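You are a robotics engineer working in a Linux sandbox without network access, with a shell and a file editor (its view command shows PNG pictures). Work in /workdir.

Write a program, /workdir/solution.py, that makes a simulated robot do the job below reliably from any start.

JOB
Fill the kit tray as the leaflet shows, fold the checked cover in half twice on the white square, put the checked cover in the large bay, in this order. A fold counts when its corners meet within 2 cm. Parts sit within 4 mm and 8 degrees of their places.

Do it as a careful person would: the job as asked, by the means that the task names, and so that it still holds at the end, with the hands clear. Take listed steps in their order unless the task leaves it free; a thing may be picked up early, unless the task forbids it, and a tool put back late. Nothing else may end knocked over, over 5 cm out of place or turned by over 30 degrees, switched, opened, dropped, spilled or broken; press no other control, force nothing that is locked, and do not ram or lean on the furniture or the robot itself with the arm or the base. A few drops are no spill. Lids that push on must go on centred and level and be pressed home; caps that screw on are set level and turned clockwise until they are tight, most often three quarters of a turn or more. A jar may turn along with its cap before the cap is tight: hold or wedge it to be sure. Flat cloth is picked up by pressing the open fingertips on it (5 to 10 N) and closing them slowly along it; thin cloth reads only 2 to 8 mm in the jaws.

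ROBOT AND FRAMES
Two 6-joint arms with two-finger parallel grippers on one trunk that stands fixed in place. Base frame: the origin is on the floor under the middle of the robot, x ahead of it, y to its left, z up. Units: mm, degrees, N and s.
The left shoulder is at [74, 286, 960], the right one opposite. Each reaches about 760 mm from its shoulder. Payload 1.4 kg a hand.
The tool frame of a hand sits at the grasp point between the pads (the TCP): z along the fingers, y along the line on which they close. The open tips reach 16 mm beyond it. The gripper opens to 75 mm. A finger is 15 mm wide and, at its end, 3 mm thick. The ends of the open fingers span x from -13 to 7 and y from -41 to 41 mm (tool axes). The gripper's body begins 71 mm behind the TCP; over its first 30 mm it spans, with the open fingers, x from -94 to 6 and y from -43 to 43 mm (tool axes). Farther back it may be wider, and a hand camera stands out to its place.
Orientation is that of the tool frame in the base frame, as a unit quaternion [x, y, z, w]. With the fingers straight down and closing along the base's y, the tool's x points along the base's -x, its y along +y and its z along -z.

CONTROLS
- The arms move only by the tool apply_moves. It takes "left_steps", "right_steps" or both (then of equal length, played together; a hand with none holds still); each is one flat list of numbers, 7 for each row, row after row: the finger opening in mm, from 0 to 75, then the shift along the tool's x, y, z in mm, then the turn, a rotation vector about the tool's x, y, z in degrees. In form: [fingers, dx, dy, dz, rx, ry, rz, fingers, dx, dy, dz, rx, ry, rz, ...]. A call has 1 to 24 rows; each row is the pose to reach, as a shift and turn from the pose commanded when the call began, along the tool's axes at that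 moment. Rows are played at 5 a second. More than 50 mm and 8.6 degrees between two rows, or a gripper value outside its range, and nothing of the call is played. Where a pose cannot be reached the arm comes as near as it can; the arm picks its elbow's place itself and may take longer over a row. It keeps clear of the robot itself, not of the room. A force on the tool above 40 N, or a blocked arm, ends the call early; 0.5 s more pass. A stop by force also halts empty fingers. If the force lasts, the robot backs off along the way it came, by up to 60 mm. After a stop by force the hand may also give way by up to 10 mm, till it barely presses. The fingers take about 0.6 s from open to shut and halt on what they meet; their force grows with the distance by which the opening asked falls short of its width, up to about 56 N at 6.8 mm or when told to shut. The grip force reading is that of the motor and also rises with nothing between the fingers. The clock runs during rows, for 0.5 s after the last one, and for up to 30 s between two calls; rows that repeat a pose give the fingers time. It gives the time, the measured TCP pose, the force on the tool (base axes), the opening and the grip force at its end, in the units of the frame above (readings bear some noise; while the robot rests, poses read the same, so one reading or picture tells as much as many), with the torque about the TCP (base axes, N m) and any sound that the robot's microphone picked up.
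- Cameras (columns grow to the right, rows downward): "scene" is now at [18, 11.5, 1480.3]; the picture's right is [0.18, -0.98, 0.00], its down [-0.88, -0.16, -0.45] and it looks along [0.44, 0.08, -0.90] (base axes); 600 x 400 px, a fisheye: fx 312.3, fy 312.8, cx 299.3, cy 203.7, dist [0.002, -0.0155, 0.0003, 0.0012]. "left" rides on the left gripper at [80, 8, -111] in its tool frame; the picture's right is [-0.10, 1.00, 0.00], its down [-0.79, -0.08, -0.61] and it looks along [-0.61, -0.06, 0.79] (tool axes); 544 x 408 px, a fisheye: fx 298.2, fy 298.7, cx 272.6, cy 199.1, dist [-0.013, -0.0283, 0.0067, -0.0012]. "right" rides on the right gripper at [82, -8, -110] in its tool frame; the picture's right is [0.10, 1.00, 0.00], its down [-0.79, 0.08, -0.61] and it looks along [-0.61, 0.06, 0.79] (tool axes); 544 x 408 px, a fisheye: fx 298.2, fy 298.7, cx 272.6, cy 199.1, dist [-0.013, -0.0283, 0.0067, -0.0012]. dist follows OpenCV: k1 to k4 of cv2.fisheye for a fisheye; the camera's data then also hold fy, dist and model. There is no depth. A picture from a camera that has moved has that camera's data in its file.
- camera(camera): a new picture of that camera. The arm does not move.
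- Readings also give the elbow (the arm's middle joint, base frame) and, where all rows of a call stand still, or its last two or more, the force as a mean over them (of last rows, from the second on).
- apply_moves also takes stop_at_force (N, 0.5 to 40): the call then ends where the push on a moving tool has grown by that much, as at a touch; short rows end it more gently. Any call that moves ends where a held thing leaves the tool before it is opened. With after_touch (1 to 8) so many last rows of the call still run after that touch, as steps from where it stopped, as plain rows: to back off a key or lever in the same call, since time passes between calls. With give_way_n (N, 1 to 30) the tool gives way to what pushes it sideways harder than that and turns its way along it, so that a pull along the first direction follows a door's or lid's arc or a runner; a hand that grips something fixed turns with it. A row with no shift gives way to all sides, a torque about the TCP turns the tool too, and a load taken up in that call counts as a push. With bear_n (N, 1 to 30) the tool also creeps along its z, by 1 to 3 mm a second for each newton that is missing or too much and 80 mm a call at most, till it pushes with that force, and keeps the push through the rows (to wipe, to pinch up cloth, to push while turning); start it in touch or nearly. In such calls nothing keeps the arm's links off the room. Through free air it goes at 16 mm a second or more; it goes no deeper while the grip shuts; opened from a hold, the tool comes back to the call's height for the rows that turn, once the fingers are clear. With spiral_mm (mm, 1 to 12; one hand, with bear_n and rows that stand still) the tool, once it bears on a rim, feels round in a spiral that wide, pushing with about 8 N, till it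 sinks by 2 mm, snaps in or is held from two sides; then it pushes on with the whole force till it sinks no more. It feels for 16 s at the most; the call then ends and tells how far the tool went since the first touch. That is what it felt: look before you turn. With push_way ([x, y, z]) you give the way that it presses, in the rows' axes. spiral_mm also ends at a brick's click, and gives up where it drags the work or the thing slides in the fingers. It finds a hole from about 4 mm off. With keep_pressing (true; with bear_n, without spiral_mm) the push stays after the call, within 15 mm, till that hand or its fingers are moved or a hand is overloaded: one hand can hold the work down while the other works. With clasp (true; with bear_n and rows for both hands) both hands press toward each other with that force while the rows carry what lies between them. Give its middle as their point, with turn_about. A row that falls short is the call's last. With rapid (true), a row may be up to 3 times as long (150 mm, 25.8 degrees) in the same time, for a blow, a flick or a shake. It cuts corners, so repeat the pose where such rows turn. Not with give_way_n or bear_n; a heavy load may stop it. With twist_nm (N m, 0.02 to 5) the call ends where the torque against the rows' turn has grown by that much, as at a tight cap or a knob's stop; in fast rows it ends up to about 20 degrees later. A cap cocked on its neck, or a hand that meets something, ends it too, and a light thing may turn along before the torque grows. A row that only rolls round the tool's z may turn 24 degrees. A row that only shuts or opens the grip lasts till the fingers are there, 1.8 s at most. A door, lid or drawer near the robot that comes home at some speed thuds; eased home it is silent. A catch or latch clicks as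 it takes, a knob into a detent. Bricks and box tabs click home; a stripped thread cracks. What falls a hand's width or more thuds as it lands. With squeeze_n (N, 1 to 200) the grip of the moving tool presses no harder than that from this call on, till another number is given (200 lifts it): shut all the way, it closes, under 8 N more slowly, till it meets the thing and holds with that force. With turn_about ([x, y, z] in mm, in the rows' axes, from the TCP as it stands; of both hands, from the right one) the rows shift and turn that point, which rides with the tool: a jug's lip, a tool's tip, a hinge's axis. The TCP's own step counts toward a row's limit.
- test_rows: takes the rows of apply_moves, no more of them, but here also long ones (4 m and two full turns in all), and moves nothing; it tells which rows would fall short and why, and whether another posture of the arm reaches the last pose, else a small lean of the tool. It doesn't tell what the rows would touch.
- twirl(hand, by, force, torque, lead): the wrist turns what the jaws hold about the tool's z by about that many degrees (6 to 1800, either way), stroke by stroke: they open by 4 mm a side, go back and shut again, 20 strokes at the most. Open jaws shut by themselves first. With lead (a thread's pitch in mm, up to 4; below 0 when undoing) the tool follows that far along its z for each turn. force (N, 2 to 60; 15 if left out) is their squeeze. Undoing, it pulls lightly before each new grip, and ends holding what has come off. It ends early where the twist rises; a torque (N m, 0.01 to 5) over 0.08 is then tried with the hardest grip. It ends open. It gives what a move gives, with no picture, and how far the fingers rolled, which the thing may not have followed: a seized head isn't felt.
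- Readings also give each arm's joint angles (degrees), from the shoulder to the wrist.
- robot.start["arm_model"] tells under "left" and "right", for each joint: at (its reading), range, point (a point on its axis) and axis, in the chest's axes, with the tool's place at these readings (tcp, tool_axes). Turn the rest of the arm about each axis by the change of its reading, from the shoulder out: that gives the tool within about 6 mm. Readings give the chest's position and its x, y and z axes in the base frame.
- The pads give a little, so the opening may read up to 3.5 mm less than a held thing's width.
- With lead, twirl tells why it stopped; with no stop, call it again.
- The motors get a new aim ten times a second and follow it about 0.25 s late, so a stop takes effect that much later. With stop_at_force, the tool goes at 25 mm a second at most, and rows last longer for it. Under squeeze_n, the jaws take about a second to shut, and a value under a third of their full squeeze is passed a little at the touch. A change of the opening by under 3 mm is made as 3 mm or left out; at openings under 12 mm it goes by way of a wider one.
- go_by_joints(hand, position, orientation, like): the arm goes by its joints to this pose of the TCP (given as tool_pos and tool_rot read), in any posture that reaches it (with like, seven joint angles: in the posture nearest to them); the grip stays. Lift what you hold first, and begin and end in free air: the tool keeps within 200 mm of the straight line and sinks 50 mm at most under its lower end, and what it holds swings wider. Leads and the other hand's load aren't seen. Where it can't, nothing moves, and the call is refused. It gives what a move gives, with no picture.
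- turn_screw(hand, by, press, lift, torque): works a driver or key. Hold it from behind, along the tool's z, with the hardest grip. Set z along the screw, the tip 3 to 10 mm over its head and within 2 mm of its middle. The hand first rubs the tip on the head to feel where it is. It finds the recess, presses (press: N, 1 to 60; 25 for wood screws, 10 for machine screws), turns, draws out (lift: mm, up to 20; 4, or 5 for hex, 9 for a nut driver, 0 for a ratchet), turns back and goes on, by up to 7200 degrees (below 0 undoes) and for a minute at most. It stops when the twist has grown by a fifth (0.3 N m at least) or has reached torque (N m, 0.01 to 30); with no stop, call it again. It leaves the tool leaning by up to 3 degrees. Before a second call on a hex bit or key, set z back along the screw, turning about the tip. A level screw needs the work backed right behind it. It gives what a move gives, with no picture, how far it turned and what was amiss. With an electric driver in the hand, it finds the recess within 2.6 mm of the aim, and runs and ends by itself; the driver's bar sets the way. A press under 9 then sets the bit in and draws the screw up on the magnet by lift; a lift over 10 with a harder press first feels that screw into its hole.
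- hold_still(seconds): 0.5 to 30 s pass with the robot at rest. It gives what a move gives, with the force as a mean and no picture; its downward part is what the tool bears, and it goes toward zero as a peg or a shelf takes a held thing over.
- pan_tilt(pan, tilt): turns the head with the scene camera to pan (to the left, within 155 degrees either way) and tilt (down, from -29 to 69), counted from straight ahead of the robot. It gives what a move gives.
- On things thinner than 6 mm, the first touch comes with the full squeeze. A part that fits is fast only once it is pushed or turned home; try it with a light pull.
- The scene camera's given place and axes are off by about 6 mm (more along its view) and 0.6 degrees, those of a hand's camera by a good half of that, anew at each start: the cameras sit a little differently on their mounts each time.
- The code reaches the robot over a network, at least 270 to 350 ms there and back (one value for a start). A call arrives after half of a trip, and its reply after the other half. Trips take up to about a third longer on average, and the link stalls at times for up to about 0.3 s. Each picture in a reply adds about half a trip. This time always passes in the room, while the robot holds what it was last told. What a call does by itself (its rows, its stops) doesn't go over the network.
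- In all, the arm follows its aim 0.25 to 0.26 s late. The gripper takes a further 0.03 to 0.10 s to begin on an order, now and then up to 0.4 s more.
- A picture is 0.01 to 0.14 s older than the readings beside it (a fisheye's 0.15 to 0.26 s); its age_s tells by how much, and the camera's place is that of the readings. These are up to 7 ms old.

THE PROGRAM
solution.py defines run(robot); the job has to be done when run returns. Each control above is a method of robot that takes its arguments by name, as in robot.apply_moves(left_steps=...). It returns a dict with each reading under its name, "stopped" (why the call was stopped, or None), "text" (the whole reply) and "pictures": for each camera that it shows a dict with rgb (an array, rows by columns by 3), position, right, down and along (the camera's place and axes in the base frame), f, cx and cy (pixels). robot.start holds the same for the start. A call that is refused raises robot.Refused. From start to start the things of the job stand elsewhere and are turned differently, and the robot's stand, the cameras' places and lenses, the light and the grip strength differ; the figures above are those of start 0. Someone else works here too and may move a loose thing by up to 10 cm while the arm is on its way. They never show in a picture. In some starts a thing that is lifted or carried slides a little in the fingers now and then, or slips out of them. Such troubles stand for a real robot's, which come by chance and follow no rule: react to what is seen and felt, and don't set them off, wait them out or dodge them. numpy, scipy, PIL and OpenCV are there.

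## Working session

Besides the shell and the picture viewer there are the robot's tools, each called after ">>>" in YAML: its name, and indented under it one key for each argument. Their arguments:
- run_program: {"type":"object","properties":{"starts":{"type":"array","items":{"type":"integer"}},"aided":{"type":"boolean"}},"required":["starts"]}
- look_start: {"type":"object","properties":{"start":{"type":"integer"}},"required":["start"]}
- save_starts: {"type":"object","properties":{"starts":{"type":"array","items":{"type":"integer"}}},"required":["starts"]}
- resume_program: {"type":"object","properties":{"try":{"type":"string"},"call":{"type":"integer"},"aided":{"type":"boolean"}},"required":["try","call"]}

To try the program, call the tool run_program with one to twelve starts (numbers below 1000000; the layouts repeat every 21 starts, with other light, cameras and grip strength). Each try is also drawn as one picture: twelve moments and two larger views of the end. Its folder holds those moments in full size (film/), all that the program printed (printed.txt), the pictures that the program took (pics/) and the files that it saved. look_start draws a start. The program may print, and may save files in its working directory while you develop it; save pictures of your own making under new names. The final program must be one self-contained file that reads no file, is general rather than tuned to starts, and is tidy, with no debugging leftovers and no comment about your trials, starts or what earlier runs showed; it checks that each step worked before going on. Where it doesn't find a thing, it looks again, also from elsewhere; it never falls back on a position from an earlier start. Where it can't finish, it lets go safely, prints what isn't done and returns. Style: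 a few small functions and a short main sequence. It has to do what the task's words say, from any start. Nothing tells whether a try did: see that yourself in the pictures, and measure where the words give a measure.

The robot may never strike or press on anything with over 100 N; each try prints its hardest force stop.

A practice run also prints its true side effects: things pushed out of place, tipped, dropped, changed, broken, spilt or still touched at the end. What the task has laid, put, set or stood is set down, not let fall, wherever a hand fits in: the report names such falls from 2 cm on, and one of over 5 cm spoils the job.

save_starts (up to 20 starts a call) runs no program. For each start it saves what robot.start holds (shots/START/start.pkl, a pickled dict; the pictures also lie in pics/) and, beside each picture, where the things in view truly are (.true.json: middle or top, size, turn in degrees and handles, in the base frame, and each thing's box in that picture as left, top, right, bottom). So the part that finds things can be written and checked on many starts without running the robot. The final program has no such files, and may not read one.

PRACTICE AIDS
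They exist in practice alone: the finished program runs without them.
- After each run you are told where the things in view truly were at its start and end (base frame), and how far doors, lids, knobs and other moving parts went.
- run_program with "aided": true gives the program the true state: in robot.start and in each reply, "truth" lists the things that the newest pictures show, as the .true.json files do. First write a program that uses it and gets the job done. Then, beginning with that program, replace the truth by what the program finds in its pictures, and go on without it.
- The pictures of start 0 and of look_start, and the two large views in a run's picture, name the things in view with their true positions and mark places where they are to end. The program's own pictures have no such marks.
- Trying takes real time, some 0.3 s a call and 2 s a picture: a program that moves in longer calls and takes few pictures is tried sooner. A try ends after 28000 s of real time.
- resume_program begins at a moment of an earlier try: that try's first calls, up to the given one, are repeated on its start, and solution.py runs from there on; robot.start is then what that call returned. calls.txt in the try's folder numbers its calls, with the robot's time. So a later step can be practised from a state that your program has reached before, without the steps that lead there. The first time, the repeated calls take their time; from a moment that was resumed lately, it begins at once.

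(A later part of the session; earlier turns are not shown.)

```bash
cd /workdir; cat src/e_arm.py src/f_calibrate.py
```

```text
# ---------------------------------------------------------------- the arms

SLACK = np.array([0.145, 0.055, 0.015, 0.03, 0.06, 0.05])
STIFFNESS = np.array([1.25, 1.25, 1.25, 0.18, 0.18, 0.18])  # N m per degree
# Joint offsets, shoulder shift, shoulder lean, sag and the camera's turn on its mount: as is usual, and how unsure.
USUAL_ERRORS = np.array([0] * 9 + [-0.1, -0.9] + [0.6] * 4 + [0] * 3, float)
ERROR_SPREAD = np.array([1, 1, 1, 3.5, 3.5, 3.5] + [15, 12, 5] + [0.35, 0.5] + [0.2] * 4 + [0.3] * 3)


def sag(q, errors):
    """How far each link truly stands from its motor's angle."""
    elbow, wrist, p, r = links(q)
    out = unit(wrist * [1, 1, 0])
    hand = p + r @ [-44, 0, -90]
    pitched = about(2, q[..., 0]) @ about(1, q[..., 1:4].sum(-1) - 180)
    arm = hand - wrist + 74 * pitched[..., 2]
    load = np.zeros(q.shape)
    load[..., 1] = dot(0.25 * elbow + 0.4 * wrist + 0.35 * hand, out) / 400
    load[..., 2] = dot(0.55 * wrist + 0.45 * hand - elbow, out) / 300
    load[..., 3] = dot(hand - wrist, out) / 100
    load[..., 4] = (arm[..., 0] * pitched[..., 1, 0] - arm[..., 1] * pitched[..., 0, 0]) / 100
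    return errors[:6] + load * [0, *errors[11:15], 0]


def strain(q, force):
    """How far beyond q the soft joints have to be aimed for the fingertips to push with this force."""
    _, _, p, r = links(q + np.degrees(0.001) * np.eye(7, 6))
    tips = p + 15 * r[..., 2]
    return (tips[:6] - tips[6]) @ force / STIFFNESS


class Arm:
    """One arm. q holds its joint angles as read; poses are true ones, by the calibration in errors and mount."""

    def __init__(self, robot, side, bench):
        self.robot, self.side, self.bench, self.base = robot, side, bench, SHOULDER[side]
        bench.arms.append(self)
        self.load = np.zeros((0, 4))
        self.errors = USUAL_ERRORS.copy()
        self.lag = np.zeros((2, 6))
        self.opening, self.q, self.unsure = 75.0, None, True
        self.read(robot.start)
        self.sent = p, r = links(self.q)[2:]
        view = View(robot.start['pictures'][side])
        self.mount = (view.p - self.base - p) @ r, r.T @ view.r

    def read(self, reply):
        self.reply = reply
        motors = solve(np.array(reply[self.side + '_tool_pos']) - self.base,
                       Rotation.from_quat(reply[self.side + '_tool_rot']).as_matrix())
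        self.q = motors if self.q is None else np.clip(self.q, motors - SLACK, motors + SLACK)
        self.width = reply[self.side + '_width']
        self.force = np.array(reply[self.side + '_wrist_force'])

    def pose(self, q=None):
        q = self.q if q is None else q
        p, r = links(q + sag(q, self.errors))[2:]
        lean = about(0, self.errors[9]) @ about(1, self.errors[10])
        return p @ lean.T + self.base + self.errors[6:9], lean @ r

    def angles(self, p, r):
        lean = about(0, self.errors[9]) @ about(1, self.errors[10])
        true = solve((p - self.base - self.errors[6:9]) @ lean, lean.T @ r)
        return true - sag(true - sag(true, self.errors), self.errors)

    def camera_pose(self, q=None):
        p, r = self.pose(q)
        return p + r @ self.mount[0], r @ turn(self.errors[15:]) @ self.mount[1]

    def look(self):
        view = View(self.robot.camera(camera=self.side)['pictures'][self.side])
        view.p, view.r = self.camera_pose()
        return view

    def line(self, p, r, step=40.0, count=None):
        p0, r0 = self.pose()
        spin = turn_of(r0.T @ r)
        n = count or int(max(1, np.ceil(norm(p - p0) / step), np.ceil(norm(spin) / 6)))
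        return [(p0 + (p - p0) * k / n, r0 @ turn(spin * k / n)) for k in range(1, n + 1)]

    def friction(self, q, way):
        """How far ahead of q each joint has to be aimed to move that way."""
        reach = norm(links(q)[2][:2])
        half = np.array([0.4, 0.42 + 0.00225 * reach, 0.87, 0.82, 0.82, 0.79])
        learnt = np.where(way > 0, self.lag[0], np.where(way < 0, self.lag[1], self.lag.mean(0)))
        return way * (half + SLACK) - [0, 0.15, 0.25, 0, 0, 0] + learnt

    def aims(self, path):
        """The joint angles to command so that the joints, which stick, follow the path."""
        held, ways = self.q, []
        for q in path:
            ways.append(np.sign(q - held) * (abs(q - held) > 0.12))
            held = np.where(ways[-1] != 0, q, held)
        for order in (1, -1):
            last = np.zeros(6)
            for way in ways[::order]:
                last = way[:] = np.where(way != 0, way, last)
        self.way = ways[-1]
        return [q + self.friction(q, way) for q, way in zip(path, ways)]

    def follow(self, path, opening=None, rest=1, learn=True, **options):
        aims = self.aims(path)
        play({self: aims + aims[-1:] * rest}, {self: opening}, **options)
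        if learn:
            miss = np.clip(path[-1] - self.q, -0.8, 0.8)
            self.lag[0] += 0.4 * miss * (self.way > 0)
            self.lag[1] += 0.4 * miss * (self.way < 0)

    def move(self, p, r, step=40.0, **options):
        self.follow([self.angles(*pose) for pose in self.line(p, r, step)], **options)

    def nudge(self, path, opening=None, rest=2):
        """Follow a short path so that the joints which stay, or go on the same way, keep their strain."""
        aim, step = solve(*self.sent), path[-1] - self.q
        way = np.sign(step) * (abs(step) > 0.06)
        fresh = self.friction(self.q, way) - 0.1 * way
        pull = np.where(way * (aim - self.q - fresh) > -0.3, aim - self.q, fresh)
        ramp = np.linspace(aim, self.q + pull, int(abs(self.q + pull - aim).max() / 0.4) + 2)[1:]
        play({self: [*ramp, *(q + pull for q in path + path[-1:] * rest)]}, {self: opening})

    def shift(self, by, step=2.0):
        p, r = self.pose()
        qs = self.angles(p + np.linspace(0, 1, int(norm(by) / step) + 2)[:, None] * by, r)
        self.nudge(list(qs[1:] - qs[0] + self.q))

    def steer(self, point, goal, within=0.5, tries=3):
        """Bring a point of the tool over or under goal by the wrist alone, which makes the finest steps."""
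        for _ in range(tries):
            p, r = self.pose(self.q + np.eye(3, 6, 3) * [1, 1, 1, 1, 1, 0])
            misses = (p + r @ point - goal) * [1, 1, 0.2]
            if norm(misses[2, :2]) < within:
                break
            turns = np.linalg.lstsq((misses[:2] - misses[2]).T, -misses[2], rcond=None)[0]
            self.nudge([self.q + np.pad(np.clip(turns, -3, 3), (3, 1))])

    def balls(self, q, opening=75.0, true=True):
        """Balls that cover hand and forearm: where they truly are, or where the robot's controller takes them to be."""
        elbow, wrist, p, r = links(q)
        p, r = self.pose(q) if true else (p + self.base, r)
        hand = hand_balls(opening)
        forearm = [(*(self.base + wrist + (elbow - wrist) * k), 45) for k in (0, 0.25, 0.5, 0.75)]
        return np.concatenate([np.column_stack([hand[:, :3] @ r.T + p, hand[:, 3]]), forearm])

    def room(self, q, opening=None, but=None):
        """How far the arm, with its load, stays from the things on the table at the joint angles q."""
        p, r = self.pose(q)
        load = np.column_stack([self.load[:, :3] @ r.T + p, self.load[:, 3]])
        balls = self.balls(q, self.opening if opening is None else opening)
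        return self.bench.clearance(np.concatenate([balls, load]), but)

    def apart(self, q):
        """How far the arm stays from the other one at the joint angles q."""
        return min(gap_between(self.balls(q), arm.balls(arm.q)) for arm in self.bench.arms if arm is not self)

    def reaches(self, q, margin=3.0):
        """Whether the joints can take these angles, clear of the robot's own body."""
        if not in_range(q, margin):
            return False
        x, y, z, radii = self.balls(q, true=False).T
        ledge, shoulder = np.max([x - 172, z - 862, abs(y) - 465], 0), np.hypot(x - 60, abs(y) - 300) - 60
        return bool((np.minimum(ledge, shoulder) > radii).all())

    def raised(self, q):
        """The same hand, higher up and not far out."""
        p, r = self.pose(q)
        out = (p - self.base) * [1, 1, 0]
        p = self.base + unit(out) * np.clip(norm(out), 300, 400) + UP * (max(p[2], TABLE + 190) - self.base[2])
        return np.clip(self.angles(p, r), LOWEST + 5, HIGHEST - 5)

    def travel(self, q, rest=1, **options):
        """Go to the joint angles q by the shortest of some ways that keeps clear of the things on the table."""
        if self.unsure:
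            self.reset_aim()
        up, over = self.raised(self.q), self.raised(q)

        def room(x):
            return min(self.room(x), self.apart(x))
        wanted = min(30, room(self.q) - 2, room(q) - 2)
        ways = []
        for stops in ([q], [over, q], [up, q], [up, over, q]):
            path = [self.q]
            for stop in stops:
                path += list(np.linspace(path[-1], stop, int(abs(stop - path[-1]).max() / 4) + 2)[1:])
            ways.append((min(room(x) - 20 * (not self.reaches(x, -3)) for x in path[1:]), path[1:]))
            if ways[-1][0] >= wanted:
                break
        self.follow(max(ways, key=lambda way: way[0])[1], rest=rest, **options)

    def park(self):
        side = np.sign(self.base[1])
        q = self.angles(np.array([240, 610 * side, 990]), facing(50 * side, 12))
        if abs(q - self.q).max() > 4:
            self.travel(q)

    def settle(self, p, r, within=0.8, tries=4, **options):
        """Move to the pose, and again while the joints stick too far from it."""
        for _ in range(tries):
            self.move(p, r, rest=2, **options)
            if norm(self.pose()[0] - p) < within or self.reply['stopped']:
                break

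    def reset_aim(self):
        """Command the pose that the arm is in, so that it is known again what the next rows count from."""
        self.sent = p, r = links(self.q)[2:]
        self.unsure = False
        try:
            self.read(self.robot.go_by_joints(hand=self.side, position=(p + self.base).tolist(),
                                              orientation=Rotation.from_matrix(r).as_quat().tolist(),
                                              like=list(self.reply[self.side + '_joint angles'])))
        except self.robot.Refused:
            pass


def play(aims, openings, **options):
    """Send the arms' aims, of equal count, as rows; steps that are too long for a row are divided."""
    arms = list(aims)
    rows = {arm: [] for arm in arms}
    last = {arm: arm.sent for arm in arms}
    for k in range(len(aims[arms[0]])):
        goal = {arm: links(aims[arm][k])[2:] for arm in arms}
        spin = {arm: turn_of(last[arm][1].T @ goal[arm][1]) for arm in arms}
        n = int(max(max(norm(goal[arm][0] - last[arm][0]) / 49, norm(spin[arm]) / 8.4) for arm in arms)) + 1
        for arm in arms:
            opening = openings.get(arm)
            if opening is not None:
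                arm.opening = float(opening[min(k, len(opening) - 1)] if np.ndim(opening) else opening)
            p, r = last[arm]
            rows[arm] += [(p + (goal[arm][0] - p) * i / n, r @ turn(spin[arm] * i / n), arm.opening)
                          for i in range(1, n + 1)]
        last = goal
    for first in range(0, len(rows[arms[0]]), 24):
        steps = {}
        for arm in arms:
            p0, r0 = arm.sent
            chunk = rows[arm][first:first + 24]
            steps[arm.side + '_steps'] = [float(x) for p, r, opening in chunk
                                          for x in (opening, *(p - p0) @ r0, *turn_of(r0.T @ r))]
            arm.sent = chunk[-1][:2]
        reply = arms[0].robot.apply_moves(**steps, **options)
        for arm in arms:
            arm.read(reply)
            if reply['stopped']:
                arm.sent, arm.unsure = links(arm.q)[2:], True
            elif arm.side + ' hand out of reach' in reply['text']:
                arm.reset_aim()
        if reply['stopped']:
            break
    return reply


# ---------------------------------------------------------------- calibration

def lookouts(arm, tray, count=9):
    """Joint angles, as unlike as can be, from which the hand's camera sees the tray from a safe height."""
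    dice = np.random.default_rng(0)
    options = []
    for _ in range(1500):
        r = facing(dice.uniform(-120, 120), dice.uniform(-10, 35)) @ about(0, dice.uniform(-12, 12))
        camera = placed(np.array([0, 50, 20]), tray) - r @ [-0.45, 0, 0.89] * dice.uniform(200, 380)
        p = camera - r @ arm.mount[0]
        farthest = tray[0] + (200 if p[1] < tray[1] - 80 else 110)
        if 875 < p[2] < 1050 and 270 < p[0] < farthest and camera[0] > 220 and camera[2] > 905:
            options.append(arm.angles(p, r))
    options = np.array([q for q in options if in_range(q, 12)])
    scaled = options * [2.5, 1, 1, 0.7, 0.7, 0.4]
    chosen = [norm(scaled - scaled.mean(0)).argmin()]
    while len(chosen) < count:
        chosen.append(norm(scaled[:, None] - scaled[chosen]).min(1).argmax())
    route = [chosen.pop(0)]
    while chosen:
        route.append(chosen.pop(norm(options[chosen] - options[route[-1]]).argmin()))
    return options[route]


def fit_errors(arm, sights, tray):
    """Set the arm's errors so that its camera sees the tray where it did. Gives the misses, in mm."""
    def misses(errors):
        arm.errors = errors
        rows = []
        for q, (p, r) in sights:
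            camera, axes = arm.camera_pose(q)
            rows.append([*camera + axes @ p - at(tray), *5 * turn_of(axes @ r @ about(2, -tray[2]))])
        return np.array(rows)
    fit = least_squares(lambda e: np.concatenate([misses(e).ravel() / 0.7, (e - USUAL_ERRORS) / ERROR_SPREAD]),
                        arm.errors, loss='soft_l1', x_scale=ERROR_SPREAD, ftol=1e-4)
    return norm(misses(fit.x))


def calibrate(arm, tray):
    """Learn the arm's errors and its camera's mount from several looks at the tray. True if they agree."""
    sights, shots = [], []
    for q in lookouts(arm, tray):
        arm.travel(q, rest=3)
        view = arm.look()
        shots.append(view.rgb)
        p, r, share, count = search_tray(view, view.own(at(tray)), view.r.T @ about(2, tray[2]), unhidden(view))
        if share > 0.6 and count > 200:
            sights.append((arm.q, (p, r)))
            fit_errors(arm, sights, tray)
    view.light = blur(np.percentile(shots, 75, axis=0).max(2), 0.7)
    mount, share = fit_mount(view, *arm.mount, 75.0)
    if len(sights) < 6 or share < 0.6:
        return False
    arm.mount = mount, arm.mount[1]
    return np.sort(fit_errors(arm, sights, tray))[-2] < 3.5
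```

```bash
cd /workdir; cat src/g_kit.py exp/kitlib.py exp/p3.py exp/common.py dev/x.sh
```

```text
# ---------------------------------------------------------------- planning the way of a part

PAD = np.array([-1.5, 0.0, 7.0])  # where the axis of a held part crosses the pads
TILTS, YAWS = np.r_[0:48:4, 48:58:2], np.arange(-180, 180, 10)
HOVER = 60.0


def grasp_pose(part, foot, r):
    return foot + part.grip * UP - r @ PAD, r


def grasp_costs(arm, part, foot, yaws, gap, tilts=TILTS):
    """How awkward it is to hold the part on foot, by tilt and yaw; endless where the arm cannot."""
    p, r = grasp_pose(part, foot, facing(yaws, tilts[:, None]))
    low, high = arm.angles(p, r), arm.angles(p + HOVER * UP, r)
    costs = (low[..., 4] / 40) ** 2 + (low[..., 5] / 90) ** 2 + (42 / low[..., 2]) ** 4 + ((tilts[:, None] - 12) / 25) ** 2
    costs[~(in_range(low, 4) & in_range(high, 2))] = np.inf
    for k in zip(*np.nonzero(costs < np.inf)):
        room = arm.room(low[k], 2 * part.radius + gap, part)
        costs[k] += 12 / (room + 2) if room > -0.5 and arm.reaches(low[k]) else np.inf
    return costs


def stopovers(bench, part):
    """Free spots on the table from which the tray is within easy reach, the handiest first."""
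    feet = patch(part.foot, 360, 20)
    bare = sample(table_red(bench.view).astype(np.float32), bench.view.project(feet[:, None] + ring(40, 0, range(0, 360, 30))))
    others = [other.foot for other in bench.parts if other.foot is not None and other is not part]
    feet = feet[(bare.min(1) > 0.5) & (cdist(feet, others).min(1) > 90) & (norm(feet - part.foot) > 70)]
    out = np.min([norm((feet - arm.base)[:, :2]) for arm in bench.arms], 0)
    return feet[np.argsort(abs(out - 420) + 0.15 * norm(feet - part.foot))]


def plan_transfer(bench, part):
    """The arm, its hand's turn at the part and at the goal, and that goal: the seat if it can be, else a stopover."""
    spin = 0.0 if part.lettering is None else wrap(bench.tray[2] - 90 - part.lettering)
    picks = {arm: grasp_costs(arm, part, part.foot, YAWS, 20) for arm in bench.arms}
    astray = abs(wrap(YAWS - YAWS[:, None])) * (part.lettering is not None)

    def best(foot, penalty, gap):
        plans = [(np.inf,)]
        for arm, pick in picks.items():
            usable = pick.min(1) < np.inf
            if usable.any():
                place = grasp_costs(arm, part, foot, YAWS + spin, gap, TILTS[usable])
                costs = pick[usable, :, None] + place[:, None] + penalty
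                tilt, here, there = np.unravel_index(costs.argmin(), costs.shape)
                tilt = TILTS[usable][tilt]
                plans.append((costs.min(), arm, facing(YAWS[here], tilt), facing(YAWS[there] + spin, tilt)))
        return min(plans, key=lambda plan: plan[0])
    cost, *direct = best(bench.seat(part) + 4 * UP, 1000 * astray, 8)
    NOTE('plan', None, part=part, cost=cost, plan=direct)
    if cost > P.direct:
        for foot in stopovers(bench, part)[:40]:
            price, *plan = best(foot, astray / 12, 14)
            if price < np.inf:
                return *plan, foot
    if cost > 1000:
        raise Trouble(f'the {part.name} is out of reach')
    return *direct, None


# ---------------------------------------------------------------- moving a part

class Hold:
    """A part in a hand. foot and up are in the tool's axes."""

    def __init__(self, arm, part):
        self.arm, self.part = arm, part
        p, r = arm.pose()
        foot, up = (part.foot - p) @ r, unit(part.up @ r * [1, 0, 1])
        self.foot, self.up, _ = self.fit(arm.look(), foot * [1, 0, 1], up, [0.5, 0.7, 0.3, 0.3, 0.3, 0], (4, 3, 2, 2))
        part.foot = None

    def fit(self, view, foot, up, spread, spans):
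        p, r = self.arm.pose()
        foot, up, count = self.part.fit(view, p + r @ foot, r @ up, np.diag(spread) @ np.kron(np.eye(2), r.T), spans)
        return (foot - p) @ r, up @ r, count

    def measure(self):
        """Look whether the part has slid in the hand. Gives the view; raises Trouble if the part is gone."""
        view, (p, r), part = self.arm.look(), self.arm.pose(), self.part
        slips = np.array(list(product(range(-12, 13, 3), range(-30, 10, 3), range(-40, 41, 8))))
        ups = about(1, slips[:, 2]) @ self.up
        feet = self.foot + part.grip * (self.up - ups) + slips[:, :1] * np.cross([0, 1, 0], self.up) + slips[:, 1:2] * self.up
        scores = part.match(view, p + feet @ r.T, ups @ r.T)
        k = (scores - norm(slips / [40, 80, 120])).argmax()
        if abs(self.arm.width - 2 * part.radius) > 8 or scores[k] < 0.15:
            raise Trouble(f'the {part.name} is not in the hand')
        kept = self.fit(view, self.foot, self.up, [0.02] * 6, (2,))[2]
        slid = self.fit(view, feet[k], ups[k], [2, 0.5, 4, 0.3, 2.5, 0], (7, 5, 3, 2, 2))
        NOTE('held', self.arm, hold=self, view=view, slid=slid, score=scores[k], kept=kept)
        if slid[2] > 1.15 * kept + 12:
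            self.foot, self.up, _ = slid
        self.arm.load = np.pad(part.shape(self.foot, self.up), ((0, 0), (0, 1)))
        return view

    def pose(self, foot, r, up=UP):
        """The tool's pose, turned about like r, that stands the part on foot."""
        axis = np.cross(r @ self.up, up)
        r = turn(unit(axis) * np.degrees(np.arctan2(norm(axis), up @ r @ self.up))) @ r
        return foot - r @ self.foot, r

    def where(self):
        p, r = self.arm.pose()
        return p + r @ self.foot, r @ self.up

    def release(self):
        """Open the fingers a little and draw them up."""
        arm, part, (p, r) = self.arm, self.part, self.arm.pose()
        part.foot, part.up = self.where()
        arm.load = arm.load[:0]
        wide = 2 * part.radius + 8
        arm.follow([arm.q] * 4, wide, learn=False)
        arm.follow([leaning(arm, p + height * UP, r) for height in (2, 6, 12, 20, 30, 45, HOVER)], rest=3, learn=False)


def spot_by_hand(arm, part, reach):
    """Look for the part near its place; the others are looked for too, as they may have been moved."""
    view, bench = arm.look(), arm.bench
    NOTE('look', arm, part=part, view=view)
    if not bench.spot(view, part, patch(part.foot * [1, 1, 0] + TABLE * UP, reach, 4)):
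        raise Trouble(f'the {part.name} is not where it was')
    return view


def take(arm, part, r):
    """Take the part from the table. Gives the hold, or None if what the hand sees calls for a new plan."""
    expected, known, opening = part.foot, part.lettering is not None, min(75.0, 2 * part.radius + 20)
    arm.travel(arm.angles(*grasp_pose(part, part.foot + HOVER * UP, r)), opening=opening, rest=3)
    view = spot_by_hand(arm, part, 120)
    if norm(part.foot - expected) > 15:
        return None
    if part.labelled and not known:
        part.lettering = read_label(view, part.foot + part.height * UP)
        return None
    arm.move(*grasp_pose(part, part.foot + 30 * UP, r), 8, rest=3)
    arm.steer(PAD, part.foot + (part.grip + 30) * UP, 1.5)
    for _ in range(4):
        p, r = arm.pose()
        arm.shift((part.foot + part.grip * UP - p - r @ PAD) * UP, 4)
        arm.steer(PAD, part.foot + part.grip * UP, 1.0)
        spot_by_hand(arm, part, 12)
        p, r = arm.pose()
        if norm(part.foot + part.grip * UP - p - r @ PAD) < 2.5:
            break
    play({arm: [solve(*arm.sent)] * 6}, {arm: 0.0}, squeeze_n=P.squeeze)
    hold = Hold(arm, part)
    p, r = arm.pose()
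    arm.follow([leaning(arm, p + height * UP, r) for height in (2, 5, 10, 18, 30, 45, HOVER)], rest=3, learn=False)
    hold.measure()
    return hold


def see_seat(arm, part, view, hidden):
    """The part's seat and the tray's up, as the hand's camera sees them past the hidden shapes."""
    bench, usable = arm.bench, unhidden(view)
    for shape in hidden + [other.shape(other.foot, other.up) for other in bench.parts if other.foot is not None]:
        if view.own(shape)[:, 2].min() > 20:
            usable &= ~covered(view, shape)
    p, r, share, count = fit_tray(view, view.own(at(bench.tray)), view.r.T @ about(2, bench.tray[2]), (8, 6, 4, 3, 2, 2), usable)
    NOTE('tray', arm, share=share, count=count, off=view.p + view.r @ (p + r @ part.seat) - bench.seat(part), up=view.r @ r[:, 2])
    if share < 0.5 or count < 80:
        raise Trouble('the tray is not where it was')
    return view.p + view.r @ (p + r @ part.seat), view.r @ r[:, 2]


def insert(hold, r):
    """Bring the part over its seat by sight and lower it there. True if it went home."""
    arm, part = hold.arm, hold.part
    depth = part.entry - FLOOR

    def sight():
        view = hold.measure()
        seat, up = see_seat(arm, part, view, [part.shape(*hold.where())])
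        NOTE('off', arm, off=hold.where()[0] - seat, lean=hold.where()[1] - up)
        return seat, up, hold.where()[0] - seat
    arm.travel(leaning(arm, *hold.pose(arm.bench.seat(part) + 70 * UP, r)), rest=3)
    seat, up, off = sight()
    arm.move(*hold.pose(seat + (depth + 10) * up, r, up), 7, rest=3)
    for attempt in range(4):
        for _ in range(4):
            arm.steer(hold.foot, seat + (depth + 6) * up, 0.4)
            rise = (seat + (depth + 3) * up - hold.where()[0])[2]
            if abs(rise) > 1.5:
                arm.shift(rise * up)
                arm.steer(hold.foot, seat + (depth + 3) * up, 0.4)
            seat, up, off = sight()
            if norm(off[:2]) < 0.7:
                break
        arm.shift((1 - off[2]) * up)
        seat, up, off = sight()
        if off[2] < depth / 2:
            return True
    return False


def set_down(hold, foot, r):
    arm = hold.arm
    arm.travel(leaning(arm, *hold.pose(foot + HOVER * UP, r)), rest=3)
    hold.measure()
    arm.move(*hold.pose(foot + 10 * UP, r), 8, rest=3)
    arm.shift((foot - 2 * UP - hold.where()[0]) * UP)


def transfer(bench, part):
    """Take the part to its seat, or a step toward it. True once it is in its seat."""
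    for _ in range(4):
        arm, here, there, stopover = plan_transfer(bench, part)
        for other in bench.arms:
            if other is not arm:
                other.park()
        hold = take(arm, part, here)
        if hold:
            break
    else:
        return False
    home = insert(hold, there) if stopover is None else set_down(hold, stopover, there)
    hold.release()
    part.lettering = None
    NOTE('released', arm, part=part, home=home)
    return home
P.squeeze=25.; P.direct=12
def pic(view): return dict(rgb=view.rgb.astype(np.uint8),position=view.p,right=view.r[:,0],down=view.r[:,1],along=view.r[:,2],f=view.focal[0],fy=view.focal[1],cx=view.centre[0],cy=view.centre[1],dist=view.dist)
_cloth_note=NOTE
def F1(a): return ' '.join('%.1f'%x for x in a)
def NOTE(tag,A,**kw):
    if tag=='spot':
        if kw['score']<.4: print(' spot',kw['part'].name,'%.2f'%kw['score'],end='')
    elif tag=='plan':
        pl=kw['plan']; print('\n'+kw['part'].name,'cost %.1f'%kw['cost'],*((pl[0].side[0],I([np.degrees(np.arccos(-pl[1][2,2])),heading(pl[1][:,1])-90,heading(pl[2][:,1])-90])) if pl else ()),end='')
    elif tag=='look': LOG.append(dict(what=tag,side=A.side,pic=pic(kw['view']),name=kw['part'].name,foot=kw['part'].foot,pose=A.pose()))
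    elif tag=='held':
        h=kw['hold']; LOG.append(dict(what=tag,side=A.side,pic=pic(kw['view']),name=h.part.name,foot=h.where()[0],up=h.where()[1],pose=A.pose(),width=A.width,tray=A.bench.tray,score=kw['score'],kept=kw['kept'],slid=kw['slid'],own=(h.foot,h.up),n=A.robot.n))
        if kw['slid'][2]>1.15*kw['kept']+12: print(' SLIP',F1(kw['slid'][0]-h.foot),'%d>%d'%(kw['kept'],kw['slid'][2]),end='')
    elif tag=='tray': LOG[-1]['trayfit']=kw
    elif tag=='off': LOG[-1]['off']=kw; print(' |',F1(kw['off']),end='')
    elif tag=='released':
        r=handshot(A,tag); LOG[-1]['name']=kw['part'].name; c=[t for t in r['truth'] if t['name'].split()[-1]==kw['part'].name.split()[-1] and 'centre' in t]; c=min(c,key=lambda t:norm(t['centre']-kw['part'].foot)) if c else {}; print(' home',kw['home'],c.get('foot_top_z',[0])[0],c.get('tilt'),end='')
    else: _cloth_note(tag,A,**kw)
def kitloop(robot,bench):
    for part in bench.parts:
        for _ in range(3):
            try:
                bench.survey()
                if transfer(bench,part): break
            except Trouble as e:
                print(' TROUBLE',e); 
                if any(len(A.load) for A in bench.arms): return
    bench.look(); print('\ncalls',robot.n)
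def run(robot):
  try:
    robot=Spy(robot)
    if robot.start['t']>1: bench,X=load_state(robot,STATES[variant()],'ready')
    else:
        bench,arms,r,T,x=setup(robot); SHIFT[0]=(bench.tray-T)*[1,1,0]; save_state(robot,bench,'ready',T=T)
    kitloop(robot,bench)
  finally: save()
STATES=['105_start0','105_start3']


import pickle, time
np.set_printoptions(precision=1,suppress=True,linewidth=200)
LOG=[]
def save(): pickle.dump(LOG,open('log.pkl','wb'))
def shot(robot,cam,**kw):
    r=robot.camera(camera=cam); LOG.append(dict(side=cam,pic=r['pictures'][cam],truth=r.get('truth'),**kw)); return r
def tlist(r,name): return [t for t in r['truth'] if t['name']==name]
def setup(robot,sides=('right','left'),true_frame=False):
    bench=Bench(robot); arms={s:Arm(robot,s,bench) for s in ('left','right')}
    for A in arms.values(): A.reset_aim(); A.park()
    robot.pan_tilt(pan=0,tilt=60); robot.hold_still(seconds=1)
    r=shot(robot,'scene',what='first'); v=View(r['pictures']['scene'])
    tray,square,bench.leaflet=scan_table(v)
    x,bench.tray,bench.square=level_head(v,tray,square)
    bench.head_error=x
    T=np.array([*(np.array(tlist(r,'large bay')[0]['top'][:2])+[0,65]),0])
    LOG.append(dict(what='frame',tray=bench.tray,T=T,fix=x,square=bench.square))
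    0 and print('tray',bench.tray-T,'square',bench.square[:2]-tlist(r,'white square')[0]['top'][:2],bench.square[2].round(1))
    if true_frame: bench.tray=T
    for s in sides:
        ok=calibrate(arms[s],bench.tray); arms[s].park(); ok or print(s,ok,arms[s].errors)
    return bench,arms,r,T,x
class Spy:
    def __init__(s,robot): s.robot=robot; s.start=robot.start; s.Refused=robot.Refused; s.n=0
    def __getattr__(s,name):
        f=getattr(s.robot,name)
        def call(**kw):
            import inspect
            s.n+=1; r=f(**kw); t=r.get('text','')
            if name!='test_rows' and ('reach' in t or (r.get('stopped') and 'held thing' not in r['stopped']) or 'sound' in t):
                print('##',s.n,'>'.join(x.function for x in inspect.stack()[1:6][::-1]),(r.get('stopped') or '')[:90],[l[-110:] for l in t.split('\n') if 'reach' in l or 'sound' in l])
            return r
        return call
def save_state(robot,bench,name,**extra):
    robot.hold_still(seconds=.5)
    S=dict(bench={k:v for k,v in bench.__dict__.items() if k not in('robot','arms','parts','view')},parts=[(p.foot,p.up,p.lettering) for p in bench.parts],arms=[{k:v for k,v in A.__dict__.items() if k not in('robot','bench','reply')} for A in bench.arms],extra=extra)
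    pickle.dump(S,open(f'state_{name}.pkl','wb')); print('state',name,'at call',robot.n)
def load_state(robot,run,name):
    S=pickle.load(open(f'/workdir/runs/{run}/state_{name}.pkl','rb'))
    bench=Bench(robot); bench.__dict__.update(S['bench']); bench.parts=kit()
    for p,v in zip(bench.parts,S.get('parts',[])): p.foot,p.up,p.lettering=v
    for d in S['arms']:
        A=Arm.__new__(Arm); A.unsure=True; A.__dict__.update(d); A.robot,A.bench=robot,bench; A.read(robot.start); bench.arms.append(A)
    if 'T' in S['extra']: SHIFT[0]=(bench.tray-S['extra']['T'])*[1,1,0]
    return bench,S['extra']
#!/bin/bash
cd /workdir; cat exp/common.py exp/clothlib.py exp/kitlib.py exp/$1.py > /tmp/m.py; dev/build.sh /tmp/m.py; echo ${2:-0} > /tmp/variant
```

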